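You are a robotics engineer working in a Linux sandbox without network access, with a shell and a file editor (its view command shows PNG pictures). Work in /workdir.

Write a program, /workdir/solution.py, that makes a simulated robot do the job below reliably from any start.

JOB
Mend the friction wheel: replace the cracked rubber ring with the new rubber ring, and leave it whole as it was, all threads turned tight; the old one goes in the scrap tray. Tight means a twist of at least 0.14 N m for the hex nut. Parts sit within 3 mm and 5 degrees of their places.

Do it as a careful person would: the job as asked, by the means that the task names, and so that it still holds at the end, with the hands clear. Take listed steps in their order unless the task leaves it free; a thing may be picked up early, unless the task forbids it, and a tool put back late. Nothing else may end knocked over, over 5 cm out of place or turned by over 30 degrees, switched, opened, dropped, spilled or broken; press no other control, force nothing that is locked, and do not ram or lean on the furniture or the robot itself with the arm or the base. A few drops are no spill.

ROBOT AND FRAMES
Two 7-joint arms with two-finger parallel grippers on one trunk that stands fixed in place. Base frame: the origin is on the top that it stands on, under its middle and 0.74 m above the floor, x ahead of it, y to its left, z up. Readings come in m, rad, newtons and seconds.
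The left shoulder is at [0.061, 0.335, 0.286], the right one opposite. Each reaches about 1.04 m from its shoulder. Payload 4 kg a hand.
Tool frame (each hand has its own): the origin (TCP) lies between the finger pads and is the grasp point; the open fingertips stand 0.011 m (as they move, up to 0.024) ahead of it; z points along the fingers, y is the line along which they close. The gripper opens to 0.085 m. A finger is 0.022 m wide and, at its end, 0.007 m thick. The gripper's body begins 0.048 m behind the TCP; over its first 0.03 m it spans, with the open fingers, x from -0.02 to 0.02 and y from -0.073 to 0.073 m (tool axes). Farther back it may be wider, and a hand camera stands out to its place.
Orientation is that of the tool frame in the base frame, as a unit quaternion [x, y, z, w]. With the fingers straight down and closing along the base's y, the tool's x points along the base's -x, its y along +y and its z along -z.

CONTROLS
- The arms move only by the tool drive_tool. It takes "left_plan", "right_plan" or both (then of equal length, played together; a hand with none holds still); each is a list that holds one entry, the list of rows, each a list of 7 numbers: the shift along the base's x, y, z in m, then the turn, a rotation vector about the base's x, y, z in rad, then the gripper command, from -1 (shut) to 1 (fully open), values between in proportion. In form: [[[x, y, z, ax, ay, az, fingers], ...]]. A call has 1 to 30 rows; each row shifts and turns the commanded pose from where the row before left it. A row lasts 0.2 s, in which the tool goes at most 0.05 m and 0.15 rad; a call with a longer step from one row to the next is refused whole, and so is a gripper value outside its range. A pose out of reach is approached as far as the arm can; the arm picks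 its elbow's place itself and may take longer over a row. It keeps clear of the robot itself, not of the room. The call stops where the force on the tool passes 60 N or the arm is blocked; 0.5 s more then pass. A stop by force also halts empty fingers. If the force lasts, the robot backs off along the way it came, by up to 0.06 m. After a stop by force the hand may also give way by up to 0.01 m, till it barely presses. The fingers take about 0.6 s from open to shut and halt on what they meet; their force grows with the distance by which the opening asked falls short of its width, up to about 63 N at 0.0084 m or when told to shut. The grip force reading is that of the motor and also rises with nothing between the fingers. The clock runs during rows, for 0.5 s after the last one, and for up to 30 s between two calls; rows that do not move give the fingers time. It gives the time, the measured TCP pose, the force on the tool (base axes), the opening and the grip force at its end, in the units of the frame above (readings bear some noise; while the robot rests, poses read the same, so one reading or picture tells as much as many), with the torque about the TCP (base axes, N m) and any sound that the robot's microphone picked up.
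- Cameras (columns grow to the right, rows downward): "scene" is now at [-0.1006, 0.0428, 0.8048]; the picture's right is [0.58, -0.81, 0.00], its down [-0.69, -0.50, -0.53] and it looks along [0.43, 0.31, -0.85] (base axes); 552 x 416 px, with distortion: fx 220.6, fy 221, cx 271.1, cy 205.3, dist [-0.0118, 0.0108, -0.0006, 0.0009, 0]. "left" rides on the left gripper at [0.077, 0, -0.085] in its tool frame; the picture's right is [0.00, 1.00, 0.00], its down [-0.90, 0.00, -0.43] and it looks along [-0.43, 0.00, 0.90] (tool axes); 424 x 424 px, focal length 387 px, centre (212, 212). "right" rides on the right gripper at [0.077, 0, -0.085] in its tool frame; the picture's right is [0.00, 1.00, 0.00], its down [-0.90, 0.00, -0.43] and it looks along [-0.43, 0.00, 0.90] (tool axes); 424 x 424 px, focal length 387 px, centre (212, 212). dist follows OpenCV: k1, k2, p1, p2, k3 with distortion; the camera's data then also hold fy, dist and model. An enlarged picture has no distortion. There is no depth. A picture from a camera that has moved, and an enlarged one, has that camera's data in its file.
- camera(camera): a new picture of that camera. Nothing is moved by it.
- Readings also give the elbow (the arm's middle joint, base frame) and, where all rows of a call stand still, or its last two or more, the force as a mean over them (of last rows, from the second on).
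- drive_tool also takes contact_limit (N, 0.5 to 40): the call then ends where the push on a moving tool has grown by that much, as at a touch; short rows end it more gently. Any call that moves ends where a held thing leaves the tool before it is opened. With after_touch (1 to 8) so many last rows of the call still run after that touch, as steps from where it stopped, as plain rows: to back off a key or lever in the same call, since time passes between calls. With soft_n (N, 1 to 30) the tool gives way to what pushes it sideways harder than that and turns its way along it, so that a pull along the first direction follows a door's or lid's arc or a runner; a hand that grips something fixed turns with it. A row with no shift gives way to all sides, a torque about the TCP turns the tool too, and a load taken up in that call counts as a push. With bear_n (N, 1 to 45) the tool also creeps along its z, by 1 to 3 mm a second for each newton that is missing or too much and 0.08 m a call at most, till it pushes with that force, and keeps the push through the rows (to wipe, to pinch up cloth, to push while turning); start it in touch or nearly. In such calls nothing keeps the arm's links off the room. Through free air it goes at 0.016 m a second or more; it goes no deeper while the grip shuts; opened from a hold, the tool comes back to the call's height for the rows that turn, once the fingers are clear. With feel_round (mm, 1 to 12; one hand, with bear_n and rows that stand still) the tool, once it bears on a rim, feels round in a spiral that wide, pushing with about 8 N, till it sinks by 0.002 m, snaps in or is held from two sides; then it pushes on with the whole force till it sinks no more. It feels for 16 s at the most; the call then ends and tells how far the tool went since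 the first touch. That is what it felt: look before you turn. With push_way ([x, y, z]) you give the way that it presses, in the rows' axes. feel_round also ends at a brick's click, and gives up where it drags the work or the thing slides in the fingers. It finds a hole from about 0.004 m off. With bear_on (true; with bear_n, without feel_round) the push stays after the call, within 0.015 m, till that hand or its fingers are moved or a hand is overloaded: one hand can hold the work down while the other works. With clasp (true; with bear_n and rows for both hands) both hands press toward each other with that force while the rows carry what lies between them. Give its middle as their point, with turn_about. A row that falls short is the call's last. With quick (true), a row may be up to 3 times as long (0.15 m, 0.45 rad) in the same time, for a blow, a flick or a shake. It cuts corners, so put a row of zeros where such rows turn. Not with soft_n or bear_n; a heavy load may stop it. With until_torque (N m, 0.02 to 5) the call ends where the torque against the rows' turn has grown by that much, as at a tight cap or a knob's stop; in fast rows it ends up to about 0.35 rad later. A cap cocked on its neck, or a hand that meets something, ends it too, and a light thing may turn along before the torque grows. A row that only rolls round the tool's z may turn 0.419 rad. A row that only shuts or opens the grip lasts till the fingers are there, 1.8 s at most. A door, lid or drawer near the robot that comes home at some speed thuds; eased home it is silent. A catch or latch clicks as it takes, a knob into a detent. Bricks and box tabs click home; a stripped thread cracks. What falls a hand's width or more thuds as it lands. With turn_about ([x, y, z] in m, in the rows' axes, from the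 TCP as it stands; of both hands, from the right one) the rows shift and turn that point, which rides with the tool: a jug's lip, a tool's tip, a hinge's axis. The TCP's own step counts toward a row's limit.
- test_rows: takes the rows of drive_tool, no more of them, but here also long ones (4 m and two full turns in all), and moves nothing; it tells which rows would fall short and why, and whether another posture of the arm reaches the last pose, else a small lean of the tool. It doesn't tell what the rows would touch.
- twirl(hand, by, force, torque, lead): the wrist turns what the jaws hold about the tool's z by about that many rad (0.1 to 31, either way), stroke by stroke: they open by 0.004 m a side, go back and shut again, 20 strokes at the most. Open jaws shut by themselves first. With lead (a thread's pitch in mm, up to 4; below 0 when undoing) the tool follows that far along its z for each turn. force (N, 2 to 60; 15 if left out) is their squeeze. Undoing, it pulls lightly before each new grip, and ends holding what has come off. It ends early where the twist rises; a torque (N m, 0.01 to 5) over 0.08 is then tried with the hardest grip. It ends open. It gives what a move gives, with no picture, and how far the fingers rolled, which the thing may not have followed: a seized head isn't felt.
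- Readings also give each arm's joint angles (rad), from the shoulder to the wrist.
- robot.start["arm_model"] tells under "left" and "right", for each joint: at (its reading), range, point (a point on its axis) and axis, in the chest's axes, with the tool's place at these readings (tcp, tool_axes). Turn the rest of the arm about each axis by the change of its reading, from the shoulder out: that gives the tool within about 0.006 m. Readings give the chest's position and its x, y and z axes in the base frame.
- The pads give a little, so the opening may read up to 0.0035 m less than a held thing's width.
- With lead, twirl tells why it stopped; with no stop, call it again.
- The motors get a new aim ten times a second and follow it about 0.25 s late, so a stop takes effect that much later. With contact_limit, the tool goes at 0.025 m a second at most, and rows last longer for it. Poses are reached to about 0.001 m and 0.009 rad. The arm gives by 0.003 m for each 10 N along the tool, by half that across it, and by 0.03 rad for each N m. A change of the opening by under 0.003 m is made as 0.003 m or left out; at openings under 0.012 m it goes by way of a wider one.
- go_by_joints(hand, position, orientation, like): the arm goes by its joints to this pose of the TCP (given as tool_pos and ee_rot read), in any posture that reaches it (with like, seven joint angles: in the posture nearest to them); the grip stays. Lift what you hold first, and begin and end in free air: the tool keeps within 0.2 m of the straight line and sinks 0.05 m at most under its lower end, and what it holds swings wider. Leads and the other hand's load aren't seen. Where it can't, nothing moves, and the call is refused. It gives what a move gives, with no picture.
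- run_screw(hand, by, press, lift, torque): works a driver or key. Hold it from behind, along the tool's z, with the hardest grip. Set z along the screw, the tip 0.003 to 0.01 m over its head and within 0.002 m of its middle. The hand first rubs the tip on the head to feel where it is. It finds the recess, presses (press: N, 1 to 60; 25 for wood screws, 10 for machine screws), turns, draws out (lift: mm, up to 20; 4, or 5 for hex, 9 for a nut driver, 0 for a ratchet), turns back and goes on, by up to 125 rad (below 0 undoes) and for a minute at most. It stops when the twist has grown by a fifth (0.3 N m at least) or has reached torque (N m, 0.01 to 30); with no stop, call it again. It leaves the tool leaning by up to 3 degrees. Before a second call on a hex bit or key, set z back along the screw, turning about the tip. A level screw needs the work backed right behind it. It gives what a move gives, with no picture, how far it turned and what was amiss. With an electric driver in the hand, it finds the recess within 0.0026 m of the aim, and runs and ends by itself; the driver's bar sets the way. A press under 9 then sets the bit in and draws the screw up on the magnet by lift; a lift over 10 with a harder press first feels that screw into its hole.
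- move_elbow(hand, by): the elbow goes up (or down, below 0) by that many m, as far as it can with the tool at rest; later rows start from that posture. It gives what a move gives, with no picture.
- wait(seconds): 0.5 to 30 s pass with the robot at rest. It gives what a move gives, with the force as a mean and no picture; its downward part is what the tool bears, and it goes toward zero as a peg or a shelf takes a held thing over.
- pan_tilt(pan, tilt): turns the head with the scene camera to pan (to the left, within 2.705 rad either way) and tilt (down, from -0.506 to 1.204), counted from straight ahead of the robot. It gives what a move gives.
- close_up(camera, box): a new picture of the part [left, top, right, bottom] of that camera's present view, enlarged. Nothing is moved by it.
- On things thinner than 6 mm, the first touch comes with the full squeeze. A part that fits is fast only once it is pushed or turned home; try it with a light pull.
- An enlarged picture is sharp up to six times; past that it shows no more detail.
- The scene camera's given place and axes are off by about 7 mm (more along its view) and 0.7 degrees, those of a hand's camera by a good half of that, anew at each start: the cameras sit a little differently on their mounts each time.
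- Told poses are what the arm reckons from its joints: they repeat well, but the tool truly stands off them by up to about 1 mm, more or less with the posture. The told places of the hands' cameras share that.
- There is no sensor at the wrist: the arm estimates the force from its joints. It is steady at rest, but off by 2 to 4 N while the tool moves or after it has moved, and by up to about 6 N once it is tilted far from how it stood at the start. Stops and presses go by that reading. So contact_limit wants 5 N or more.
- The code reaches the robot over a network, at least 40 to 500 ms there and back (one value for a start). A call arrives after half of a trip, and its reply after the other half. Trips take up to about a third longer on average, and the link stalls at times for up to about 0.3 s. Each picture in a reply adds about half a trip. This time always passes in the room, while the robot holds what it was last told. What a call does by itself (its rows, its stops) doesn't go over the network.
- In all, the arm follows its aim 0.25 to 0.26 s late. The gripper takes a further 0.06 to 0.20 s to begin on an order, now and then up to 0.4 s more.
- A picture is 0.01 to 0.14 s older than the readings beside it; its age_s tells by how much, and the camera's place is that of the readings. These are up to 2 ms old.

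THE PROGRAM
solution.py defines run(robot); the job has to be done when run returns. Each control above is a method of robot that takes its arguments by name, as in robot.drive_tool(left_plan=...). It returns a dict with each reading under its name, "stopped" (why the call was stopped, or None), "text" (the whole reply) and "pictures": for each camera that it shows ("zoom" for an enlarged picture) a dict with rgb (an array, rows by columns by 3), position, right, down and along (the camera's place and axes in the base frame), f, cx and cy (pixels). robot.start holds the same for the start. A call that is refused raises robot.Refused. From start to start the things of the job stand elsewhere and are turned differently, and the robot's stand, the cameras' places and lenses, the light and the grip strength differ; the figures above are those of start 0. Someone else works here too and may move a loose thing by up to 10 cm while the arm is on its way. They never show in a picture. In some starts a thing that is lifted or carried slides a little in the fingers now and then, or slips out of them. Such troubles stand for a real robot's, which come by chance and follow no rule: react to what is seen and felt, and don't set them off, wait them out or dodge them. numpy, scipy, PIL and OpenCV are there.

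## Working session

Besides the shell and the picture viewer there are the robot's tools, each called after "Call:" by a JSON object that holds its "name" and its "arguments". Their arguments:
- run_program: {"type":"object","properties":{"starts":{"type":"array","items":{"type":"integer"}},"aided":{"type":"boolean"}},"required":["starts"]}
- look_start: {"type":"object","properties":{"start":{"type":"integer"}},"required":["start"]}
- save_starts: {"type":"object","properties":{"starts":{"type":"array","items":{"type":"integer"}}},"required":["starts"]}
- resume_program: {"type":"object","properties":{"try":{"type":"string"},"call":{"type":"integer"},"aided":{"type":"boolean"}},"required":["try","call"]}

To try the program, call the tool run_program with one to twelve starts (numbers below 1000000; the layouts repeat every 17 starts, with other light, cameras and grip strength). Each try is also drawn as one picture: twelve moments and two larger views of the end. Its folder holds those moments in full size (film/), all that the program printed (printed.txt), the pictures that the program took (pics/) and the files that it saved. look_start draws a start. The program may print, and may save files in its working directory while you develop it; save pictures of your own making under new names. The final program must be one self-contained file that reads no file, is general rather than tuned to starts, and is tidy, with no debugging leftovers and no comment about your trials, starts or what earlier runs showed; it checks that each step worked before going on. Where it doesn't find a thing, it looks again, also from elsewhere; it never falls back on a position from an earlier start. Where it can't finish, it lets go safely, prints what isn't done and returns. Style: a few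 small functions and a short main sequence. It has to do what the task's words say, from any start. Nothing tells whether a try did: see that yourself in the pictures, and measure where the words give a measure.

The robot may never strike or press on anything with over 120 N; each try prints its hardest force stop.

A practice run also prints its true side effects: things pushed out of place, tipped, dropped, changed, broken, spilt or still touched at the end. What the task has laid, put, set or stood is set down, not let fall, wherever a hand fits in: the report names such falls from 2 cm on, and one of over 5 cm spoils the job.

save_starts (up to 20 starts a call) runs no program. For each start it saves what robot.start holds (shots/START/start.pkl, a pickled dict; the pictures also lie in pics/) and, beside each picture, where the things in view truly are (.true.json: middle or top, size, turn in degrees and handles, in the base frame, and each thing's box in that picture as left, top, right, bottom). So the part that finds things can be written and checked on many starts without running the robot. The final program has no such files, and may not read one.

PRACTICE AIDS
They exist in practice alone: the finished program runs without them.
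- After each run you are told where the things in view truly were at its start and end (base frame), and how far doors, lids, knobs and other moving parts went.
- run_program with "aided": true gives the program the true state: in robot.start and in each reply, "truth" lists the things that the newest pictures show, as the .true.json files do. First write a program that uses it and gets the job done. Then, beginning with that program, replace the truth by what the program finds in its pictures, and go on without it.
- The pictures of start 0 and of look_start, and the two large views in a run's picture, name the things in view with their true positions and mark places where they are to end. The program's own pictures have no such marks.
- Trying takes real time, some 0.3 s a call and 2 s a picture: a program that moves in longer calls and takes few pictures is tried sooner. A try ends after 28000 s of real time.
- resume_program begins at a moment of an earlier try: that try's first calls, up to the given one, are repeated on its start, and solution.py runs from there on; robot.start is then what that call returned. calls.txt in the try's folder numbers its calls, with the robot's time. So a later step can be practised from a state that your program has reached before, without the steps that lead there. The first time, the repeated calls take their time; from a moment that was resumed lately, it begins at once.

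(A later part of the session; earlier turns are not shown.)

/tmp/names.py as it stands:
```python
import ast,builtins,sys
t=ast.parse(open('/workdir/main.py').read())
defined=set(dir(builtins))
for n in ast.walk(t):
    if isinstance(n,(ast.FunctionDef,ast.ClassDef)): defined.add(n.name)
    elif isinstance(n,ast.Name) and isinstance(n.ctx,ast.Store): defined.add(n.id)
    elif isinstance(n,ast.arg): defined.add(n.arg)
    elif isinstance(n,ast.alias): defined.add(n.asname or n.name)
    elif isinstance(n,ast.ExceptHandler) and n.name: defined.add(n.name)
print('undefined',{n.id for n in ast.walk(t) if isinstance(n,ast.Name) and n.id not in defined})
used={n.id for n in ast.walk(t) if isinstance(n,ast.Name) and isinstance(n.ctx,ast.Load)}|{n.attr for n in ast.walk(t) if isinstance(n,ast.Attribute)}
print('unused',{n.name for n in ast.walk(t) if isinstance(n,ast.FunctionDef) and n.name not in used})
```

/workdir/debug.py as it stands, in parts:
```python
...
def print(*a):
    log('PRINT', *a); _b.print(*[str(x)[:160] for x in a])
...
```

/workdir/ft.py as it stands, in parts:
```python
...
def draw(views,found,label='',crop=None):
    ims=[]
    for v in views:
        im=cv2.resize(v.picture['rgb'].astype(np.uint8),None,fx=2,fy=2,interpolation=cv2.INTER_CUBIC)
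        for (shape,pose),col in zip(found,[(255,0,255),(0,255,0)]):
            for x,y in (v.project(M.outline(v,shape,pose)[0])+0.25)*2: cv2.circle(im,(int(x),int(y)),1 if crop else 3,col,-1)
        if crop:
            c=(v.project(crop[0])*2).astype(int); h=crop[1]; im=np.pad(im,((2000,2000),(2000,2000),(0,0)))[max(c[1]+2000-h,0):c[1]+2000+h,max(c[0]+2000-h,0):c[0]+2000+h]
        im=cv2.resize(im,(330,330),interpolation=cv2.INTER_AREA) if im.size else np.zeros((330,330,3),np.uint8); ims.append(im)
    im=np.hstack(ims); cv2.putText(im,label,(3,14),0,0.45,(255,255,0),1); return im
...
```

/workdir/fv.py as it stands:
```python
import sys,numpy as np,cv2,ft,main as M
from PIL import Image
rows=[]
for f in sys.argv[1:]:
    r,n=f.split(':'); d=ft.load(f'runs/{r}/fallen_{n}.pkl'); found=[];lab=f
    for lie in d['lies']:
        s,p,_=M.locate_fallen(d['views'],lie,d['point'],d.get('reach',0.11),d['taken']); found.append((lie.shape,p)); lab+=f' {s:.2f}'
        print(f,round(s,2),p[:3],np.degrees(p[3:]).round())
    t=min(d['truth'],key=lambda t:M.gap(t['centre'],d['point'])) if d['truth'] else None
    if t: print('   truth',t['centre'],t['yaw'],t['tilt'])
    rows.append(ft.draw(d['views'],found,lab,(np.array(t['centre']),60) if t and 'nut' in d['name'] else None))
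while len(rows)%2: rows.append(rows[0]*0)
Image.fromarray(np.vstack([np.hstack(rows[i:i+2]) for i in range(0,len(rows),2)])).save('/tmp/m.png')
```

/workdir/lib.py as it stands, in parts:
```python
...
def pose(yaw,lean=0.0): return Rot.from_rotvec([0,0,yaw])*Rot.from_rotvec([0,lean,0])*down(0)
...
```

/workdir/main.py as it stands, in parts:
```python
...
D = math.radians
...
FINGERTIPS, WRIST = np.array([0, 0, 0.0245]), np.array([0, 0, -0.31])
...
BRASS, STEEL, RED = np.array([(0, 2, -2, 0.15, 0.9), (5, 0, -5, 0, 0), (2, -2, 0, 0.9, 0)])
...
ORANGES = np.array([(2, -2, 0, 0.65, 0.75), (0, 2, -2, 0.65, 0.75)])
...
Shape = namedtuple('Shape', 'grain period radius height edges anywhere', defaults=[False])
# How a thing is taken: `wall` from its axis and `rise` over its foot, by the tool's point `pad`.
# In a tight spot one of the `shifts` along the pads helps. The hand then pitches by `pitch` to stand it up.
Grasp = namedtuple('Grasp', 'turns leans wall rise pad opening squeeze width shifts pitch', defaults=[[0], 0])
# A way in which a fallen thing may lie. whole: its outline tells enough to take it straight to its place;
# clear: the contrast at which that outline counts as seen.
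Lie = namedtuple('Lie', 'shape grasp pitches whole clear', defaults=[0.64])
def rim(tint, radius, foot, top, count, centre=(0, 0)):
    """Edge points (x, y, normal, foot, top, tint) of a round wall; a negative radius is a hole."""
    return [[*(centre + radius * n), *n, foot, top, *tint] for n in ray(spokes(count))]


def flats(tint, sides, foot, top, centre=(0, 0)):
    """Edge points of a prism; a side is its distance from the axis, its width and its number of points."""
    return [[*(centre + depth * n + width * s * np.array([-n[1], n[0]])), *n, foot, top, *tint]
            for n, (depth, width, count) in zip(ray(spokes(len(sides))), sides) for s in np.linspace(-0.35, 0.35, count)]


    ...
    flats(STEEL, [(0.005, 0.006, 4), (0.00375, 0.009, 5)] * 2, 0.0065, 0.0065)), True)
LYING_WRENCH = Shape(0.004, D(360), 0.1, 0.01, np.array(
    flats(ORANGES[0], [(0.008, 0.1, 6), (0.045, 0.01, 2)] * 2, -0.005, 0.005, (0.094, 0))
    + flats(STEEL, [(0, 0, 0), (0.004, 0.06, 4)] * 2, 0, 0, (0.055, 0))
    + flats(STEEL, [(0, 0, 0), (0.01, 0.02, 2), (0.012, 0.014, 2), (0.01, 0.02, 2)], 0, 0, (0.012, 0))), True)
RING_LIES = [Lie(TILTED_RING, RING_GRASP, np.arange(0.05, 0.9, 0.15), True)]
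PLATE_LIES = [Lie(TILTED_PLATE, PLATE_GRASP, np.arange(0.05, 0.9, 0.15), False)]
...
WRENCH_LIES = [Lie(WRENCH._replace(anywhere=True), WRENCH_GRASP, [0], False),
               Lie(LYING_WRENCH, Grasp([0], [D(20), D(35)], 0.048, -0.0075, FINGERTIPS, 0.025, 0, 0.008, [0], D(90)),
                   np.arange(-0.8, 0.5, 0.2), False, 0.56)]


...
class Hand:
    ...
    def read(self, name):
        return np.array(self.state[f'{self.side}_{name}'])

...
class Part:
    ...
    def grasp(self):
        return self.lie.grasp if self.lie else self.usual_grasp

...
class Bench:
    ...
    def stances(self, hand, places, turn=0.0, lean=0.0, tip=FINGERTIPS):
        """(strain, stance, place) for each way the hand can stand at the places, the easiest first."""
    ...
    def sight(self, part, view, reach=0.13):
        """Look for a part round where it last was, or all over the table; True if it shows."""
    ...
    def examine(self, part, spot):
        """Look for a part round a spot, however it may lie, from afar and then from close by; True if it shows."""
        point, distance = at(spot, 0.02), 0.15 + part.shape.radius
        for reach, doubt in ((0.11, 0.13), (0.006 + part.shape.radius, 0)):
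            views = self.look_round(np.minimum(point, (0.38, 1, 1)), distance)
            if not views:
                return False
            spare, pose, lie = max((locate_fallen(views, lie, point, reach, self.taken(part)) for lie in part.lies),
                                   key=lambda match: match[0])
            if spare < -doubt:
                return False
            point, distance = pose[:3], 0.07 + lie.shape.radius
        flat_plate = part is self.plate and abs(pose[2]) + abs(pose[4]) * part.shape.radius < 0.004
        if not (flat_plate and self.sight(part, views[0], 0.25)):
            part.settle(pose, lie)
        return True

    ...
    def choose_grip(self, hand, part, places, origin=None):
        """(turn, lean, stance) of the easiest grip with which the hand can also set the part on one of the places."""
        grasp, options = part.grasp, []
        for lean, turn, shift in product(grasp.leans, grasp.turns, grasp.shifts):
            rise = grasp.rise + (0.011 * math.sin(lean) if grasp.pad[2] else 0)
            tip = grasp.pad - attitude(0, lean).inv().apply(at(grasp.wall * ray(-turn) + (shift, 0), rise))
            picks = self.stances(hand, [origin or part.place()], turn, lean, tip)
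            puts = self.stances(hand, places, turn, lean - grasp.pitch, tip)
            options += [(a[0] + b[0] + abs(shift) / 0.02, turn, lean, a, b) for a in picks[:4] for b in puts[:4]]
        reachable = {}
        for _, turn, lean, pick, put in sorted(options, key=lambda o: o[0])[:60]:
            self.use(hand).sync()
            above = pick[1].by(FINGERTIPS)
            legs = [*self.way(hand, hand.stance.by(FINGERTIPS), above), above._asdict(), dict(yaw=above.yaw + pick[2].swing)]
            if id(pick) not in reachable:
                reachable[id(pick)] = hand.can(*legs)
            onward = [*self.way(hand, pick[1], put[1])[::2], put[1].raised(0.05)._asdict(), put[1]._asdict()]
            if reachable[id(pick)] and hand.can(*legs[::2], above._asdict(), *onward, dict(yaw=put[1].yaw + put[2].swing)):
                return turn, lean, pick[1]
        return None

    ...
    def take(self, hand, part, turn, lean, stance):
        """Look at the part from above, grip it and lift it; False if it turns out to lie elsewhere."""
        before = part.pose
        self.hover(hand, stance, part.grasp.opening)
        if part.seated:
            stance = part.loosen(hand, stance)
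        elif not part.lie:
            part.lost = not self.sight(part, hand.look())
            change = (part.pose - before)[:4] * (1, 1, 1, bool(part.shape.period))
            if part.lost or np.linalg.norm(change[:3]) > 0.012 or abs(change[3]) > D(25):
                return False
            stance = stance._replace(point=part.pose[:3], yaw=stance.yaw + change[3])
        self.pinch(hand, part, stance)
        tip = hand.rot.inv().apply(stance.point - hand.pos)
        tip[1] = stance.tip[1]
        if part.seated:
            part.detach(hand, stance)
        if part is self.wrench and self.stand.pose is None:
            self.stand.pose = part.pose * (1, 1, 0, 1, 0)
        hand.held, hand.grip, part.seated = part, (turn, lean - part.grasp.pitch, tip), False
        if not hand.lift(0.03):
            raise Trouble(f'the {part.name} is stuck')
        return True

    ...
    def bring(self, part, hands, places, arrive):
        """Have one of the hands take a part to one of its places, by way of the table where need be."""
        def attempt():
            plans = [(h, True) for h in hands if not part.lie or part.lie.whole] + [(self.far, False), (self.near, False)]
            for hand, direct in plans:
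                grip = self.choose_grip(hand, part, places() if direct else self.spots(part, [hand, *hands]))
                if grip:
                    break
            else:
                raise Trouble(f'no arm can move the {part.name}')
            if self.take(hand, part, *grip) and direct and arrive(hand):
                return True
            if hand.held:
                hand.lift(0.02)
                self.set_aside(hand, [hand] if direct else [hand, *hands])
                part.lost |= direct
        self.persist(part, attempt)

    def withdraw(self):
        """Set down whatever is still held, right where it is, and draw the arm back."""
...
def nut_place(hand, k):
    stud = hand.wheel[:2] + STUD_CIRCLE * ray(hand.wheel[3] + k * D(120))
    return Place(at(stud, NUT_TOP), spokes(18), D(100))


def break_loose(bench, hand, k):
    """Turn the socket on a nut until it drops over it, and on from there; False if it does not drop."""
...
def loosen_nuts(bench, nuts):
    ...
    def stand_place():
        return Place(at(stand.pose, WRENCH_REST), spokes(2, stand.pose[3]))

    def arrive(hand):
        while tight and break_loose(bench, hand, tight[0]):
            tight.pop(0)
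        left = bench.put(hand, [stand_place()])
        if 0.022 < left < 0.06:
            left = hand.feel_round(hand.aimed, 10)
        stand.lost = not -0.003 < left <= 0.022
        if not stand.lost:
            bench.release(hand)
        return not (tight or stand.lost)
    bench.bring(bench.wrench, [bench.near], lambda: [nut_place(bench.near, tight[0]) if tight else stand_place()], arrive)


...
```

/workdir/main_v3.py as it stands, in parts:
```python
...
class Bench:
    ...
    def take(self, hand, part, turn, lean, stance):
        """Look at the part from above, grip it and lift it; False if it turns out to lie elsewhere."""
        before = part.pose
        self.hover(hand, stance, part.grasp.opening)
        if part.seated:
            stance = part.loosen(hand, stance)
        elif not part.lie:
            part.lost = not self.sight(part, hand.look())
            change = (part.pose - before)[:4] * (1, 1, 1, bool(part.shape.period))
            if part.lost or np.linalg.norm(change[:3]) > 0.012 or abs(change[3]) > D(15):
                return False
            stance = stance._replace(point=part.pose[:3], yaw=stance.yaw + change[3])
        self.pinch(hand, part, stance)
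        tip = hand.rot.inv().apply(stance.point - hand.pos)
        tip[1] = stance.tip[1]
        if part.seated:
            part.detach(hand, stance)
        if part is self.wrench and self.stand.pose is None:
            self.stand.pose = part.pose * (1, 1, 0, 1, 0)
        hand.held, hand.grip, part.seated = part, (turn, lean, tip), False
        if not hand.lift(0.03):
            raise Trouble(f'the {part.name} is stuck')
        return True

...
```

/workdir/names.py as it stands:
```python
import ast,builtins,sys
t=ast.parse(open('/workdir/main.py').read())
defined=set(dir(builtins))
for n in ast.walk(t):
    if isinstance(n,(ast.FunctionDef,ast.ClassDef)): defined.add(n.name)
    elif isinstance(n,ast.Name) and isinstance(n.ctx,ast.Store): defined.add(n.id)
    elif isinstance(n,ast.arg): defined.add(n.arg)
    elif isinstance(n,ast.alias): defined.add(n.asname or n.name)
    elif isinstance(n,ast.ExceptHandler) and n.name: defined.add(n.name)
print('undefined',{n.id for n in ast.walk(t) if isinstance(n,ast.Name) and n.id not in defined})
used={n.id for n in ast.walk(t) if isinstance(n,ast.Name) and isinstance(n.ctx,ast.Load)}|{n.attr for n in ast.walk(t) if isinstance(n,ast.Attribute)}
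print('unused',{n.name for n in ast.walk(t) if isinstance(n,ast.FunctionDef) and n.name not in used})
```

Call:
{"name": "run_program", "arguments": {"starts": [313,314,315,316,317,318,319,320,321,322,323,324], "aided": false}}

```text
start 313: the program ran to its end; ended at 1553 s after 608 calls; force stops 0; side effects: none; picture: runs/041_start313/film.png
truly, at the start (base frame, m): new rubber ring middle [0.277, -0.495, 0.007], turned -22.0 degrees; side plate middle [0.2, -0.27, 0.056], turned 90.0 degrees; cracked rubber ring middle [0.2, -0.27, 0.04], turned 90.0 degrees; scrap top [0.194, 0.059, 0.004], turned 72.0 degrees
truly, at the end (base frame, m): new rubber ring middle [0.2, -0.269, 0.04], turned 112.0 degrees; side plate middle [0.199, -0.27, 0.055], turned 90.0 degrees; hex nut middle [0.165, -0.27, 0.055], turned 79.0 degrees; cracked rubber ring middle [0.194, 0.057, 0.011], turned 81.0 degrees; scrap top [0.194, 0.059, 0.004], turned 72.0 degrees; scrap tray middle [0.194, 0.059, 0.015], turned 72.0 degrees
Trying again: the grip on the second nut failed
The wheel is mended.

start 314: the program ran to its end; ended at 1528 s after 585 calls; force stops 0; side effects: none; picture: runs/041_start314/film.png
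truly, at the start (base frame, m): new rubber ring middle [0.321, -0.415, 0.007], turned 73.0 degrees; side plate middle [0.2, -0.32, 0.056], turned 90.0 degrees; cracked rubber ring middle [0.2, -0.32, 0.04], turned 90.0 degrees; scrap top [0.278, -0.138, 0.004], turned 83.0 degrees; scrap tray middle [0.278, -0.138, 0.015], turned 83.0 degrees
truly, at the end (base frame, m): new rubber ring middle [0.201, -0.32, 0.04], turned 62.0 degrees; side plate middle [0.2, -0.32, 0.055], turned 90.0 degrees; hex nut middle [0.165, -0.32, 0.055], turned 82.0 degrees; cracked rubber ring middle [0.279, -0.141, 0.011], turned 23.0 degrees; scrap top [0.278, -0.138, 0.004], turned 83.0 degrees
The wheel is mended.

start 315: the program ran to its end; ended at 1589 s after 608 calls; force stops 0; side effects: none; picture: runs/041_start315/film.png
truly, at the start (base frame, m): new rubber ring middle [0.297, -0.513, 0.007], turned 99.0 degrees; side plate middle [0.2, -0.32, 0.056], turned 90.0 degrees; cracked rubber ring middle [0.2, -0.32, 0.04], turned 90.0 degrees; scrap top [0.22, -0.026, 0.004], turned 79.0 degrees; scrap tray middle [0.22, -0.026, 0.015], turned 79.0 degrees
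truly, at the end (base frame, m): new rubber ring middle [0.201, -0.32, 0.04], turned -102.0 degrees; side plate middle [0.2, -0.321, 0.055], turned 91.0 degrees; hex nut middle [0.165, -0.32, 0.055], turned 81.0 degrees; cracked rubber ring middle [0.221, -0.028, 0.011], turned 109.0 degrees; scrap top [0.22, -0.026, 0.004], turned 79.0 degrees; scrap tray middle [0.22, -0.026, 0.015], turned 79.0 degrees
Trying again: the grip on the second nut failed
The wheel is mended.

start 316: the program ran to its end; ended at 1458 s after 587 calls; force stops 0; side effects: none; picture: runs/041_start316/film.png
truly, at the start (base frame, m): new rubber ring middle [0.208, 0.237, 0.007], turned 96.0 degrees; side plate middle [0.15, 0.07, 0.056], turned -90.0 degrees; cracked rubber ring middle [0.15, 0.07, 0.04], turned -90.0 degrees; scrap top [0.07, -0.179, 0.004], turned -88.0 degrees; leaflet middle [0.449, 0.082, 0.133], turned -88.0 degrees; socket wrench middle [0.255, -0.139, 0.057], turned -63.0 degrees; gearbox oil bottle middle [0.579, 0.4, 0.528], turned -107.0 degrees; auger grease tin middle [0.579, 0.53, 0.463], turned -89.0 degrees; wrench stand middle [0.255, -0.139, 0.019], turned -63.0 degrees; scrap tray middle [0.07, -0.179, 0.015], turned -88.0 degrees
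truly, at the end (base frame, m): new rubber ring middle [0.149, 0.069, 0.04], turned 70.0 degrees; side plate middle [0.15, 0.07, 0.055], turned -89.0 degrees; cracked rubber ring middle [0.069, -0.178, 0.011], turned -26.0 degrees; scrap top [0.07, -0.18, 0.004], turned -88.0 degrees; socket wrench middle [0.255, -0.138, 0.057], turned -63.0 degrees; wrench stand middle [0.255, -0.139, 0.019], turned -63.0 degrees; auger grease tin middle [0.579, 0.53, 0.463], turned -89.0 degrees; scrap tray middle [0.07, -0.18, 0.015], turned -88.0 degrees; chute slick can middle [0.579, -0.45, 0.514], turned -106.0 degrees; gearbox oil bottle middle [0.579, 0.4, 0.528], turned -107.0 degrees; leaflet middle [0.449, 0.082, 0.133], turned -88.0 degrees
The wheel is mended.

start 317: the program ran to its end; ended at 1578 s after 590 calls; force stops 0; side effects: none; picture: runs/041_start317/film.png
truly, at the start (base frame, m): new rubber ring middle [0.213, -0.559, 0.007], turned 103.0 degrees; side plate middle [0.2, -0.32, 0.056], turned 90.0 degrees; cracked rubber ring middle [0.2, -0.32, 0.04], turned 90.0 degrees; scrap top [0.306, -0.093, 0.004], turned 88.0 degrees; scrap tray middle [0.306, -0.093, 0.015], turned 88.0 degrees
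truly, at the end (base frame, m): new rubber ring middle [0.201, -0.32, 0.04], turned -176.0 degrees; side plate middle [0.201, -0.32, 0.055], turned 90.0 degrees; hex nut middle [0.165, -0.32, 0.055], turned 84.0 degrees; cracked rubber ring middle [0.303, -0.093, 0.011], turned -173.0 degrees; scrap top [0.306, -0.093, 0.004], turned 88.0 degrees; leaflet middle [-0.123, -0.415, 0.133], turned 89.0 degrees
The wheel is mended.

start 318: the program ran to its end; ended at 806 s after 190 calls; force stops 0; side effects: none; picture: runs/041_start318/film.png
truly, at the start (base frame, m): new rubber ring middle [0.309, -0.401, 0.007], turned 178.0 degrees; side plate middle [0.2, -0.22, 0.056], turned 90.0 degrees; cracked rubber ring middle [0.2, -0.22, 0.04], turned 90.0 degrees; scrap top [0.288, 0.053, 0.004], turned 115.0 degrees; scrap tray middle [0.288, 0.053, 0.015], turned 115.0 degrees
truly, at the end (base frame, m): new rubber ring middle [0.309, -0.401, 0.007], turned 178.0 degrees; side plate middle [0.2, -0.22, 0.056], turned 90.0 degrees; hex nut middle [0.217, -0.25, 0.055], turned 141.0 degrees; hex nut middle [0.217, -0.19, 0.055], turned 160.0 degrees; cracked rubber ring middle [0.2, -0.22, 0.04], turned 90.0 degrees; scrap top [0.288, 0.053, 0.004], turned 115.0 degrees; scrap tray middle [0.288, 0.053, 0.015], turned 115.0 degrees
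Trying again: the right arm stopped: stopped in row 8 (right hand): the held thing left the tool; the commanded pose is now the measured one
Giving up, as the wrench is not to be found. Not done: take the wheel apart, change the ring, put the wheel together, tighten the nuts

start 319: the program ran to its end; ended at 1510 s after 584 calls; force stops 0; side effects: none; picture: runs/041_start319/film.png
truly, at the start (base frame, m): new rubber ring middle [0.198, 0.299, 0.007], turned -74.0 degrees; side plate middle [0.15, 0.07, 0.056], turned -90.0 degrees; cracked rubber ring middle [0.15, 0.07, 0.04], turned -90.0 degrees; scrap top [0.038, -0.167, 0.004], turned -88.0 degrees; leaflet middle [0.454, 0.241, 0.133], turned -99.0 degrees; socket wrench middle [0.248, -0.062, 0.057], turned -94.0 degrees; gearbox oil bottle middle [0.579, 0.4, 0.528], turned -107.0 degrees; wrench stand middle [0.248, -0.062, 0.019], turned -94.0 degrees
truly, at the end (base frame, m): new rubber ring middle [0.149, 0.07, 0.04], turned -8.0 degrees; side plate middle [0.15, 0.07, 0.055], turned -90.0 degrees; hex nut middle [0.185, 0.07, 0.055], turned -95.0 degrees; hex nut middle [0.132, 0.1, 0.055], turned -96.0 degrees; hex nut middle [0.133, 0.04, 0.055], turned -96.0 degrees; cracked rubber ring middle [0.036, -0.163, 0.011], turned -27.0 degrees; scrap top [0.038, -0.167, 0.004], turned -88.0 degrees; socket wrench middle [0.249, -0.062, 0.057], turned -94.0 degrees; wrench stand middle [0.248, -0.062, 0.019], turned -94.0 degrees; leaflet middle [0.454, 0.241, 0.133], turned -99.0 degrees; auger grease tin middle [0.579, 0.53, 0.463], turned -89.0 degrees; scrap tray middle [0.038, -0.167, 0.015], turned -88.0 degrees; chute slick can middle [0.579, -0.45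, 0.514], turned -106.0 degrees; gearbox oil bottle middle [0.579, 0.4, 0.528], turned -107.0 degrees
The wheel is mended.

start 320: the program ran to its end; ended at 1388 s after 567 calls; force stops 0; side effects: none; picture: runs/041_start320/film.png
truly, at the start (base frame, m): new rubber ring middle [0.275, -0.407, 0.007], turned 164.0 degrees; side plate middle [0.2, -0.22, 0.056], turned 90.0 degrees; hex nut middle [0.217, -0.19, 0.055], turned 90.0 degrees; cracked rubber ring middle [0.2, -0.22, 0.04], turned 90.0 degrees; scrap top [0.286, 0.085, 0.004], turned 106.0 degrees; scrap tray middle [0.286, 0.085, 0.015], turned 106.0 degrees
truly, at the end (base frame, m): new rubber ring middle [0.201, -0.22, 0.04], turned 106.0 degrees; side plate middle [0.2, -0.22, 0.055], turned 91.0 degrees; hex nut middle [0.165, -0.22, 0.055], turned 82.0 degrees; hex nut middle [0.217, -0.19, 0.055], turned 82.0 degrees; cracked rubber ring middle [0.285, 0.084, 0.011], turned 25.0 degrees; scrap top [0.286, 0.085, 0.004], turned 106.0 degrees; scrap tray middle [0.286, 0.085, 0.015], turned 106.0 degrees; leaflet middle [-0.109, -0.371, 0.133], turned 92.0 degrees
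The wheel is mended.

start 321: the program ran to its end; ended at 1728 s after 618 calls; force stops 0; side effects: none; picture: runs/041_start321/film.png
truly, at the start (base frame, m): new rubber ring middle [0.316, -0.381, 0.007], turned -159.0 degrees; side plate middle [0.2, -0.27, 0.056], turned 90.0 degrees; cracked rubber ring middle [0.2, -0.27, 0.04], turned 90.0 degrees; scrap top [0.17, 0.054, 0.004], turned 93.0 degrees
truly, at the end (base frame, m): new rubber ring middle [0.2, -0.269, 0.04], turned 148.0 degrees; side plate middle [0.2, -0.27, 0.055], turned 90.0 degrees; hex nut middle [0.165, -0.27, 0.055], turned 79.0 degrees; cracked rubber ring middle [0.169, 0.054, 0.011], turned 33.0 degrees; scrap top [0.17, 0.054, 0.004], turned 93.0 degrees; scrap tray middle [0.17, 0.054, 0.015], turned 93.0 degrees
Trying again: the left arm stopped: stopped in row 1 (left hand): the held thing left the tool; the commanded pose is now the measured one
The wheel is mended.

start 322: the program ran to its end; ended at 1434 s after 574 calls; force stops 0; side effects: none; picture: runs/041_start322/film.png
truly, at the start (base frame, m): new rubber ring middle [0.217, -0.371, 0.007], turned -150.0 degrees; side plate middle [0.2, -0.22, 0.056], turned 90.0 degrees; cracked rubber ring middle [0.2, -0.22, 0.04], turned 90.0 degrees; scrap top [0.31, 0.041, 0.004], turned 84.0 degrees; scrap tray middle [0.31, 0.041, 0.015], turned 84.0 degrees; socket wrench middle [0.133, 0.011, 0.057], turned 101.0 degrees
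truly, at the end (base frame, m): new rubber ring middle [0.2, -0.22, 0.04], turned -166.0 degrees; side plate middle [0.2, -0.22, 0.055], turned 90.0 degrees; hex nut middle [0.165, -0.22, 0.055], turned 85.0 degrees; hex nut middle [0.217, -0.19, 0.055], turned 84.0 degrees; cracked rubber ring middle [0.309, 0.042, 0.011], turned -157.0 degrees; scrap top [0.31, 0.041, 0.004], turned 84.0 degrees; scrap tray middle [0.31, 0.041, 0.015], turned 84.0 degrees; socket wrench middle [0.132, 0.011, 0.057], turned 102.0 degrees; wrench stand middle [0.133, 0.011, 0.019], turned 101.0 degrees
The wheel is mended.

start 323: the program ran to its end; ended at 1469 s after 595 calls; force stops 0; side effects: none; picture: runs/041_start323/film.png
truly, at the start (base frame, m): new rubber ring middle [0.259, 0.083, 0.007], turned 17.0 degrees; side plate middle [0.2, 0.28, 0.056], turned 90.0 degrees; cracked rubber ring middle [0.2, 0.28, 0.04], turned 90.0 degrees; scrap tray middle [0.24, 0.617, 0.015], turned 74.0 degrees; socket wrench middle [0.073, 0.467, 0.057], turned 85.0 degrees
truly, at the end (base frame, m): new rubber ring middle [0.201, 0.28, 0.04], turned 35.0 degrees; side plate middle [0.2, 0.28, 0.055], turned 90.0 degrees; cracked rubber ring middle [0.241, 0.62, 0.011], turned -139.0 degrees; scrap top [0.24, 0.617, 0.004], turned 74.0 degrees; scrap tray middle [0.24, 0.617, 0.015], turned 74.0 degrees; wrench stand middle [0.073, 0.467, 0.019], turned 85.0 degrees
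The wheel is mended.

start 324: the program ran to its end; ended at 1551 s after 583 calls; force stops 0; side effects: none; picture: runs/041_start324/film.png
truly, at the start (base frame, m): new rubber ring middle [0.243, -0.515, 0.007], turned 154.0 degrees; side plate middle [0.2, -0.27, 0.056], turned 90.0 degrees; cracked rubber ring middle [0.2, -0.27, 0.04], turned 90.0 degrees; scrap top [0.255, -0.07, 0.004], turned 65.0 degrees; scrap tray middle [0.255, -0.07, 0.015], turned 65.0 degrees
truly, at the end (base frame, m): new rubber ring middle [0.2, -0.27, 0.04], turned -131.0 degrees; side plate middle [0.2, -0.27, 0.055], turned 90.0 degrees; hex nut middle [0.165, -0.27, 0.055], turned 83.0 degrees; cracked rubber ring middle [0.254, -0.07, 0.011], turned 95.0 degrees; scrap top [0.255, -0.07, 0.004], turned 65.0 degrees; leaflet middle [-0.1, -0.422, 0.133], turned 92.0 degrees
The wheel is mended.
```

```bash
cd /workdir; grep -B22 -A12 "PRINT Trying" runs/041_start318/log.txt | grep -v "test:" | cut -c1-200; grep FALLEN runs/041_start318/log.txt | cut -c1-120; python3 fv.py 041_start318:1 041_start318:3
```

```text
   #60 drive r t=143 tip [ 0.217  -0.1914  0.0709] y100 l25 w0.0155 g62 F [ 0  2 -2] q [ 0.7  0.3 -0.5  0.3] contact_limit=20 
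<< break_loose  right 1 -> True
>> break_loose  right 2 t=143
   #62 drive r t=148 tip [ 0.1662 -0.2215  0.0907] y-0 l25 w0.0158 g62 F [-1  0  0] q [ 0.3  0.1 -0.1 -0.3]  
   #63 drive r t=150 tip [ 0.1641 -0.2225  0.0685] y0 l25 w0.0158 g62 F [ 0 -1  2] q [ 0.3  0.2 -0.1 -0.3] contact_limit=7 stopped in row 8 (right hand): the force on the tool changed by as muc
   #64 drive r t=152 tip [ 0.164  -0.223   0.0717] y0 l25 w0.0158 g62 F [-2  0 -1] q [ 0.3  0.2 -0.1 -0.3]  
   #65 drive r t=153 tip [ 0.1663 -0.2219  0.0686] y-0 l25 w0.0158 g62 F [ 0 -2  2] q [ 0.3  0.2 -0.1 -0.3] contact_limit=7 stopped in row 5 (right hand): the force on the tool changed by as muc
   #66 drive r t=154 tip [ 0.165  -0.2218  0.0717] y-0 l25 w0.0158 g61 F [0 0 0] q [ 0.3  0.2 -0.1 -0.3]  
<< put  right  -> 0.0086
<< break_loose  right 2 -> False
   #68 drive r t=158 tip [ 0.0732 -0.119   0.0905] y69 l25 w0.0158 g62 F [ 0  1 -1] q [ 1.   0.3 -0.5 -0.3]  
   #69 drive r t=162 tip [ 0.0735 -0.1195  0.0494] y69 l25 w0.0158 g62 F [0 1 2] q [ 1.   0.4 -0.5 -0.4] contact_limit=7 stopped in row 12 (right hand): the force on the tool changed by as mu
   #70 drive r t=163 tip [ 0.0739 -0.1183  0.0524] y69 l25 w0.0158 g62 F [-1  0 -1] q [ 1.   0.4 -0.5 -0.4]  
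   #71 drive r t=164 tip [ 0.0739 -0.119   0.0495] y69 l25 w0.0158 g61 F [-1 -1  1] q [ 1.   0.4 -0.5 -0.4] contact_limit=7 stopped in row 5 (right hand): the force on the tool changed by as muc
   #72 drive r t=166 tip [ 0.074  -0.1193  0.0517] y69 l25 w0.0158 g62 F [ 0  0 -1] q [ 1.   0.4 -0.5 -0.4]  
<< put  right  -> 0.0435
   #73 drive r t=183 tip [ 0.0738 -0.1169  0.0487] y69 l25 w0.0158 g62 F [0 0 6] q [ 1.   0.4 -0.5 -0.4] feel_round=10 bear_n=8 
   #74 drive r t=185 tip [ 0.0743 -0.1175  0.0655] y69 l25 w0.0158 g62 F [ 1  0 -3] q [ 1.   0.4 -0.5 -0.4] contact_limit=20 
>> set_aside  right  t=185
<< spots wrench ['right'] 6 [ 0.32 -0.14  0.  ]
   #76 drive r t=189 tip [ 0.32   -0.1399  0.091 ] y90 l25 w0.0158 g62 F [-1  1 -1] q [ 0.6  0.5 -0.4  0.4]  
   #77 drive r t=192 tip [ 0.3194 -0.1395  0.0629] y90 l25 w0.0000 g42 F [1 1 1] q [ 0.6  0.5 -0.4  0.3] contact_limit=7 stopped in row 8 (right hand): the held thing left the tool; the comma
PRINT Trying again: the right arm stopped: stopped in row 8 (right hand): the held thing left the tool; the commanded pose is now the measured one
>> recover  wrench t=192
   #78 drive r t=194 tip [ 0.319  -0.1496  0.1811] y90 l25 w0.0079 g0 F [1 0 0] q [ 0.6  0.4 -0.4  0.4]  
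<< recover  wrench -> None
>> search  wrench stand t=194
>> find  wrench stand t=194
   #80 drive r t=198 tip [ 0.0732 -0.0789  0.1803] y90 l15 w0.0079 g0 F [0 1 0] q [ 1.   0.3 -0.7 -0.2]  
   #81 camera right
<< sight  wrench stand  0.6000 -> True [ 0.0742 -0.1192  0.      1.1969  0.    ]
<< find  wrench stand -> 
<< search  wrench stand -> None
>> search  wrench t=198
>> park  right t=198
FALLEN 1 wrench lie0 far 0.30 [ 0.2532 -0.208   0.0143] [-45.   0.] 1s []
FALLEN 2 wrench lie1 far 0.38 [ 0.2309 -0.1611 -0.0011] [-62. -35.] 25s []
FALLEN 3 wrench lie0 far 0.25 [ 0.3394 -0.0552 -0.0058] [28.  0.] 0s []
FALLEN 4 wrench lie1 far 0.32 [ 0.395  -0.0263  0.0472] [-172.   19.] 11s []
FALLEN 5 wrench lie0 far 0.28 [ 0.3489 -0.0091  0.0596] [-65.   0.] 1s []
FALLEN 6 wrench lie1 far 0.28 [0.3936 0.0518 0.0213] [122.  -0.] 21s []
FALLEN 7 wrench lie0 far 0.34 [ 0.3212 -0.034   0.0328] [26.  0.] 1s []
FALLEN 8 wrench lie1 far 0.37 [ 0.2956 -0.0553  0.0519] [ 26. -36.] 28s []
FALLEN 9 wrench lie0 far 0.34 [ 0.2015 -0.2487  0.0005] [-40.   0.] 1s []
FALLEN 10 wrench lie1 far 0.33 [ 0.2293 -0.045   0.0045] [107.   6.] 28s []
FALLEN 11 wrench lie0 far 0.36 [ 0.2053 -0.2395  0.0119] [-57.   0.] 1s []
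FALLEN 12 wrench lie1 far 0.37 [ 0.2364 -0.2754  0.0149] [-174.  -44.] 30s []
FALLEN 13 wrench lie0 far 0.21 [ 0.2997 -0.2424  0.0754] [57.  0.] 1s []
FALLEN 14 wrench lie1 far 0.37 [ 0.3154 -0.17    0.0037] [ 84. -33.] 21s []
FALLEN 15 wrench lie0 far 0.25 [ 0.3253 -0.0376  0.0017] [17.  0.] 1s []
FALLEN 16 wrench lie1 far 0.26 [ 0.2144 -0.0218  0.0277] [106.   1.] 30s []
FALLEN 17 wrench lie0 far 0.31 [ 0.2533 -0.2081  0.0145] [-44.   0.] 1s []
FALLEN 18 wrench lie1 far 0.38 [ 0.2305 -0.1612 -0.0018] [-62. -34.] 30s []
FALLEN 19 wrench lie0 far 0.00 [ 0.3405 -0.0529 -0.0088] [28.  0.] 0s []
FALLEN 20 wrench lie1 far 0.26 [ 0.3291 -0.0553  0.0396] [-175.   14.] 13s []
FALLEN 21 wrench lie0 far 0.27 [ 0.3491 -0.0086  0.0586] [-65.   0.] 1s []
FALLEN 22 wrench lie1 far 0.22 [0.3904 0.0569 0.0261] [122.   3.] 22s []
FALLEN 23 wrench lie0 far 0.32 [ 0.3297 -0.0271  0.0141] [25.  0.] 1s []
FALLEN 24 wrench lie1 far 0.36 [ 0.2958 -0.0557  0.0539] [ 28. -35.] 30s []
FALLEN 25 wrench lie0 far 0.00 [ 0.1767 -0.2306 -0.0184] [-48.   0.] 1s []
FALLEN 26 wrench lie1 far 0.34 [ 0.2268 -0.0383 -0.001 ] [107.   3.] 27s []
FALLEN 27 wrench lie0 far 0.29 [ 0.2004 -0.2384  0.0069] [82.  0.] 1s []
FALLEN 28 wrench lie1 far 0.35 [ 0.2541 -0.2687  0.0423] [-159.  -46.] 29s []
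FALLEN 29 wrench lie0 far 0.34 [ 0.2589 -0.2278 -0.0001] [74.  0.] 1s []
FALLEN 30 wrench lie1 far 0.40 [ 0.319  -0.1737  0.0136] [100.   1.] 20s []
FALLEN 31 wrench lie0 far 0.28 [ 0.3322  0.0038 -0.0021] [-65.   0.] 1s []
FALLEN 32 wrench lie1 far 0.24 [ 0.2226 -0.0397  0.0272] [107.   0.] 28s []
041_start318:1 -0.34 [ 0.2532 -0.208   0.0143] [-45.   0.]
041_start318:1 -0.18 [ 0.2309 -0.1611 -0.0011] [-62. -35.]
041_start318:3 -0.39 [ 0.3394 -0.0552 -0.0058] [28.  0.]
041_start318:3 -0.24 [ 0.395  -0.0263  0.0472] [-172.   19.]
```

View /tmp/m.png

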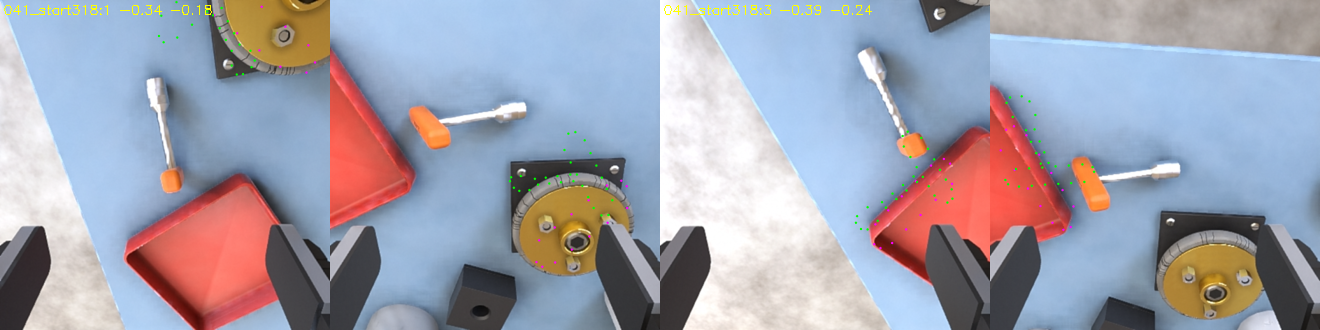

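```bash
cd /workdir && sed -n '/>> take  right wrench/,/#62/p' runs/041_start318/log.txt | grep -v "test:" | cut -c1-170 | head -50; cat > solution.py <<'EOF'
def run(robot):
    r = robot.camera(camera='right')
    print([(t['name'], t.get('centre'), t.get('yaw'), t.get('tilt')) for t in r.get('truth', []) if 'wrench' in t['name']])
    s = robot.wait(seconds=0.5)
    print(s['right_tool_pos'], s['right_ee_rot'])
    r = robot.camera(camera='left')
    r = robot.camera(camera='scene')
    print([(t['name'], t.get('centre'), t.get('yaw'), t.get('tilt')) for t in r.get('truth', []) if 'wrench' in t['name']])
EOF
```

```text
>> take  right wrench 0.0000 0.4363 [ 0.0639 -0.1091  0.006 ] y68 l25 t=58
   #33 drive r t=64 tip [ 0.0597 -0.1184  0.1335] y68 l25 w0.0403 g0 F [ 1  0 -1] q [ 1.1  0.4 -0.5 -0.4]  
   #34 camera right
<< sight  wrench  -> True [ 0.0737 -0.1185  0.006   1.2182  0.    ]
<< take  right wrench 0.0000 0.4363 [ 0.0639 -0.1091  0.006 ] y68 l25 -> False
<< choose_grip  right wrench  -> (0.0000 0.4363 [ 0.0737 -0.1185  0.006 ] y70 l25)
>> take  right wrench 0.0000 0.4363 [ 0.0737 -0.1185  0.006 ] y70 l25 t=64
   #37 drive r t=68 tip [ 0.0703 -0.128   0.1333] y70 l25 w0.0403 g0 F [0 1 0] q [ 1.   0.4 -0.5 -0.3]  
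   #38 camera right
<< sight  wrench  -> True [ 0.0737 -0.1187  0.006   1.2007  0.    ]
   #39 drive r t=72 tip [ 0.0736 -0.1188  0.0054] y69 l25 w0.0403 g0 F [1 0 2] q [ 1.1  0.5 -0.4 -0.4] contact_limit=7 
   #40 drive r t=73 tip [ 0.073  -0.1186  0.0055] y69 l25 w0.0155 g62 F [2 1 2] q [ 1.1  0.5 -0.4 -0.4]  
   #41 drive r t=76 tip [ 0.0732 -0.1182  0.0351] y69 l25 w0.0155 g62 F [ 2 -1 -1] q [ 1.1  0.5 -0.4 -0.4] contact_limit=20 
<< take  right wrench 0.0000 0.4363 [ 0.0737 -0.1185  0.006 ] y70 l25 -> True
>> break_loose  right 0 t=76
   #43 drive r t=80 tip [ 0.2167 -0.2525  0.0907] y-20 l25 w0.0155 g62 F [-1 -1  0] q [ 0.2  0.2  0.1 -0.3]  
   #44 drive r t=84 tip [ 0.2182 -0.253   0.0601] y-20 l25 w0.0155 g62 F [-1  0  2] q [ 0.2  0.3  0.1 -0.3] contact_limit=7 stopped in row 11 (right hand): the force on t
<< put  right  -> 0.0001
   #45 drive r t=88 tip [ 0.2184 -0.2521  0.0601] y45 l25 w0.0155 g62 F [1 1 8] q [ 0.4  0.3 -0.2  0.1] bear_n=8 
   #46 drive r t=90 tip [ 0.218  -0.2531  0.0723] y45 l25 w0.0155 g62 F [ 0  1 -1] q [ 0.4  0.3 -0.2  0.1] contact_limit=20 
   #47 drive r t=96 tip [ 0.219  -0.2526  0.0603] y-20 l25 w0.0155 g61 F [-1 -1  2] q [ 0.2  0.3  0.1 -0.3] contact_limit=7 stopped in row 27 (right hand): the force on t
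   #48 drive r t=113 tip [ 0.2153 -0.2499  0.0587] y-19 l26 w0.0155 g62 F [-1  5  7] q [ 0.2  0.3  0.1 -0.3] feel_round=3 bear_n=8 
   #49 drive r t=118 tip [ 0.2161 -0.2524  0.0546] y43 l25 w0.0155 g62 F [0 0 7] q [ 0.5  0.3 -0.2  0. ] bear_n=8 
   #50 drive r t=121 tip [ 0.2172 -0.2529  0.0503] y81 l26 w0.0155 g62 F [ 4 -1  6] q [ 0.6  0.3 -0.3  0.2] bear_n=8 
   #51 drive r t=123 tip [ 0.2153 -0.252   0.0678] y81 l25 w0.0155 g61 F [ 1  0 -2] q [ 0.6  0.3 -0.3  0.3] contact_limit=20 
<< break_loose  right 0 -> True
>> break_loose  right 1 t=123
   #53 drive r t=127 tip [ 0.2172 -0.1918  0.0909] y-0 l25 w0.0155 g62 F [0 0 1] q [ 0.4  0.3 -0.1 -0.4]  
   #54 drive r t=130 tip [ 0.2168 -0.1913  0.0632] y0 l25 w0.0155 g61 F [-2  0  1] q [ 0.4  0.3 -0.1 -0.3] contact_limit=7 stopped in row 10 (right hand): the force on th
   #55 drive r t=131 tip [ 0.2171 -0.1912  0.0657] y0 l25 w0.0155 g61 F [-1  0 -1] q [ 0.4  0.3 -0.1 -0.3]  
   #56 drive r t=133 tip [ 0.2169 -0.1919  0.0631] y-0 l25 w0.0155 g62 F [0 1 1] q [ 0.4  0.3 -0.1 -0.3] contact_limit=7 stopped in row 4 (right hand): the force on the t
   #57 drive r t=134 tip [ 0.2175 -0.1917  0.0661] y0 l25 w0.0155 g62 F [ 0 -1  1] q [ 0.4  0.3 -0.1 -0.3]  
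<< put  right  -> 0.0031
   #58 drive r t=138 tip [ 0.2184 -0.1898  0.0563] y65 l25 w0.0155 g62 F [ 2  3 -1] q [ 0.6  0.4 -0.3  0. ] bear_n=8 
   #59 drive r t=141 tip [ 0.2181 -0.1895  0.0533] y100 l25 w0.0155 g62 F [2 3 6] q [ 0.7  0.3 -0.5  0.2] bear_n=8 
   #60 drive r t=143 tip [ 0.217  -0.1914  0.0709] y100 l25 w0.0155 g62 F [ 0  2 -2] q [ 0.7  0.3 -0.5  0.3] contact_limit=20 
<< break_loose  right 1 -> True
>> break_loose  right 2 t=143
   #62 drive r t=148 tip [ 0.1662 -0.2215  0.0907] y-0 l25 w0.0158 g62 F [-1  0  0] q [ 0.3  0.1 -0.1 -0.3]  
```

Call:
{"name": "resume_program", "arguments": {"try": "runs/041_start318", "call": 62, "aided": true}}

```text
start 318: the program ran to its end; ended at 151 s after 4 calls; force stops 0; side effects: fw wrench is still touched; picture: runs/042_start318/film.png
truly, at the start (base frame, m): new rubber ring middle [0.309, -0.401, 0.007], turned 178.0 degrees; side plate middle [0.2, -0.22, 0.056], turned 90.0 degrees; cracked rubber ring middle [0.2, -0.22, 0.04], turned 90.0 degrees; scrap top [0.288, 0.053, 0.004], turned 115.0 degrees; scrap tray middle [0.288, 0.053, 0.015], turned 115.0 degrees
truly, at the end (base frame, m): new rubber ring middle [0.309, -0.401, 0.007], turned 178.0 degrees; side plate middle [0.2, -0.22, 0.056], turned 90.0 degrees; hex nut middle [0.165, -0.22, 0.055], turned 91.0 degrees; cracked rubber ring middle [0.2, -0.22, 0.04], turned 90.0 degrees; scrap top [0.288, 0.053, 0.004], turned 115.0 degrees; socket wrench middle [0.165, -0.222, 0.134], turned 0.0 degrees; wrench stand middle [0.074, -0.117, 0.019], turned 69.0 degrees; leaflet middle [-0.142, -0.261, 0.133], turned 91.0 degrees; scrap tray middle [0.288, 0.053, 0.015], turned 115.0 degrees
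[('socket wrench', [0.165, -0.222, 0.134], 0.0, 5), ('wrench stand', [0.074, -0.117, 0.019], 69.0, 0)]
[0.1659, -0.2218, 0.1811] [0.977, -0.001, -0.215, -0.001]
[('socket wrench', [0.165, -0.222, 0.134], 0.0, 5), ('wrench stand', [0.074, -0.117, 0.019], 69.0, 0)]
```

Call:
{"name": "resume_program", "arguments": {"try": "runs/041_start318", "call": 76, "aided": true}}

```text
start 318: the program ran to its end; ended at 184 s after 4 calls; force stops 0; side effects: fw wrench is still touched; picture: runs/043_start318/film.png
truly, at the start (base frame, m): new rubber ring middle [0.309, -0.401, 0.007], turned 178.0 degrees; side plate middle [0.2, -0.22, 0.056], turned 90.0 degrees; cracked rubber ring middle [0.2, -0.22, 0.04], turned 90.0 degrees; scrap top [0.288, 0.053, 0.004], turned 115.0 degrees; scrap tray middle [0.288, 0.053, 0.015], turned 115.0 degrees
truly, at the end (base frame, m): new rubber ring middle [0.309, -0.401, 0.007], turned 178.0 degrees; side plate middle [0.2, -0.22, 0.056], turned 90.0 degrees; hex nut middle [0.217, -0.25, 0.055], turned 141.0 degrees; hex nut middle [0.217, -0.19, 0.055], turned 160.0 degrees; cracked rubber ring middle [0.2, -0.22, 0.04], turned 90.0 degrees; scrap top [0.288, 0.053, 0.004], turned 115.0 degrees; socket wrench middle [0.321, -0.137, 0.103], turned 90.0 degrees; scrap tray middle [0.288, 0.053, 0.015], turned 115.0 degrees; wrench stand middle [0.074, -0.117, 0.019], turned 69.0 degrees
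[('socket wrench', [0.321, -0.137, 0.103], 90.0, 3), ('wrench stand', [0.074, -0.117, 0.019], 69.0, 0)]
[0.3208, -0.138, 0.1481] [0.69, 0.692, -0.153, 0.148]
[('socket wrench', [0.321, -0.137, 0.103], 90.0, 3), ('wrench stand', [0.074, -0.117, 0.019], 69.0, 0)]
```

```bash
cd /workdir && python3 - <<'EOF'
s=open('main.py').read()
def rep(a,b):
    global s
    assert s.count(a)==1,(s.count(a),a)
    s=s.replace(a,b)
rep('''LYING_WRENCH = Shape(0.004, D(360), 0.1, 0.01, np.array(
    flats(ORANGES[0], [(0.008, 0.1, 6), (0.045, 0.01, 2)] * 2, -0.005, 0.005, (0.094, 0))
    + flats(STEEL, [(0, 0, 0), (0.004, 0.06, 4)] * 2, 0, 0, (0.055, 0))
    + flats(STEEL, [(0, 0, 0), (0.01, 0.02, 2), (0.012, 0.014, 2), (0.01, 0.02, 2)], 0, 0, (0.012, 0))), True)
''','''SHANK = (flats(STEEL, [(0, 0, 0), (0.004, 0.06, 4)] * 2, 0, 0, (0.055, 0))
         + flats(STEEL, [(0, 0, 0), (0.01, 0.02, 2), (0.012, 0.014, 2), (0.01, 0.02, 2)], 0, 0, (0.012, 0)))
LYING_WRENCH = Shape(0.004, D(360), 0.1, 0.01, np.array(
    flats(ORANGES[0], [(0.008, 0.1, 6), (0.045, 0.01, 2)] * 2, -0.005, 0.005, (0.094, 0)) + SHANK), True)
PROPPED_WRENCH = LYING_WRENCH._replace(edges=np.array(rim(ORANGES[0], 0.008, -0.043, 0.043, 14, (0.094, 0)) + SHANK))
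''')
rep('''               Lie(LYING_WRENCH, Grasp([0], [D(20), D(35)], 0.048, -0.0075, FINGERTIPS, 0.025, 0, 0.008, [0], D(90)),
                   np.arange(-0.8, 0.5, 0.2), False, 0.56)]
''','''               Lie(LYING_WRENCH, Grasp([0], np.radians([20, 35, -35]), 0.048, -0.0075, FINGERTIPS, 0.025, 0, 0.008, [0], D(90)),
                   np.arange(-0.8, 0.5, 0.2), False, 0.56),
               Lie(PROPPED_WRENCH, Grasp([0], np.radians([65, 45, -65, -45]), 0.091, 0, np.zeros(3), 0.04, 0, 0.0156, [0], D(90)),
                   np.arange(-0.55, -0.1, 0.14), False, 0.56)]
''')
rep('''# In a tight spot one of the `shifts` along the pads helps. The hand then pitches by `pitch` to stand it up.
''','''# In a tight spot one of the `shifts` along the pads helps. The hand then pitches by `pitch` to stand it up.
# A negative lean is the same grasp with the hand turned over.
''')
rep('''            rise = grasp.rise + (0.011 * math.sin(lean) if grasp.pad[2] else 0)
''','''            turn, carried = turn + D(180) * (lean < 0), lean - math.copysign(grasp.pitch, lean)
            rise = grasp.rise + (0.011 * abs(math.sin(lean)) if grasp.pad[2] else 0)
''')
rep('''            puts = self.stances(hand, places, turn, lean - grasp.pitch, tip)
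            options += [(a[0] + b[0] + abs(shift) / 0.02, turn, lean, a, b) for a in picks[:4] for b in puts[:4]]
''','''            puts = self.stances(hand, places, turn, carried, tip)
            options += [(a[0] + b[0] + abs(shift) / 0.02, turn, carried, a, b) for a in picks[:4] for b in puts[:4]]
''')
rep('''(turn, lean - part.grasp.pitch, tip)''','''(turn, lean, tip)''')
rep('''        flat_plate = part is self.plate and abs(pose[2]) + abs(pose[4]) * part.shape.radius < 0.004
        if not (flat_plate and self.sight(part, views[0], 0.25)):
''','''        upright = lie is part.lies[0] and abs(pose[2]) + abs(pose[4]) * part.shape.radius < 0.004
        if not (upright and part in (self.plate, self.wrench) and self.sight(part, views[0], 0.25)):
''')
rep('''                part.lost |= direct
''','''                part.lost |= direct and part in self.nuts
''')
rep('''        while tight and break_loose(bench, hand, tight[0]):
            tight.pop(0)
''','''        while tight:
            if not break_loose(bench, hand, tight[0]):
                return False
            tight.pop(0)
''')
rep('''        return not (tight or stand.lost)
    bench.bring(bench.wrench, [bench.near], lambda: [nut_place(bench.near, tight[0]) if tight else stand_place()], arrive)
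''','''        return not stand.lost
    try:
        bench.bring(bench.wrench, [bench.near], lambda: [nut_place(bench.near, tight[0]) if tight else stand_place()], arrive)
    except Failure as failure:
        if tight:
            raise
        print('The wrench is not back in its stand:', failure)
        bench.wrench.lost = stand.lost = False
        bench.withdraw()
''')
open('main.py','w').write(s)
s=open('ft.py').read()
s=s.replace("[(255,0,255),(0,255,0)]","[(255,0,255),(0,255,0),(255,255,0)]")
open('ft.py','w').write(s)
EOF
python3 names.py; time python3 fv.py 041_start318:1 041_start318:3 039_start29:1 041_start318:13
```

```text
undefined set()
unused {'run', '__init__'}
041_start318:1 -0.34 [ 0.2532 -0.208   0.0143] [-45.   0.]
041_start318:1 -0.18 [ 0.2309 -0.1611 -0.0011] [-62. -35.]
041_start318:1 0.12 [ 0.3199 -0.1701  0.0077] [ 91. -24.]
041_start318:3 -0.39 [ 0.3394 -0.0552 -0.0058] [28.  0.]
041_start318:3 -0.24 [ 0.395  -0.0263  0.0472] [-172.   19.]
041_start318:3 0.1 [ 0.3235 -0.1724  0.0098] [ 93. -22.]
039_start29:1 -0.31 [ 0.2046 -0.2026  0.0711] [19.  0.]
039_start29:1 -0.15 [ 0.1521 -0.1623  0.0213] [-100.  -41.]
039_start29:1 0.05 [ 0.2129 -0.1191  0.0071] [-17. -24.]
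   truth [0.259, -0.133, 0.028] -16.0 67
041_start318:13 -0.43 [ 0.2997 -0.2424  0.0754] [57.  0.]
041_start318:13 -0.19 [ 0.3154 -0.17    0.0037] [ 84. -33.]
041_start318:13 -0.2 [ 0.2692 -0.1824  0.0303] [-90. -25.]
real	2m37.442s
user	4m42.763s
sys	0m26.575s
```

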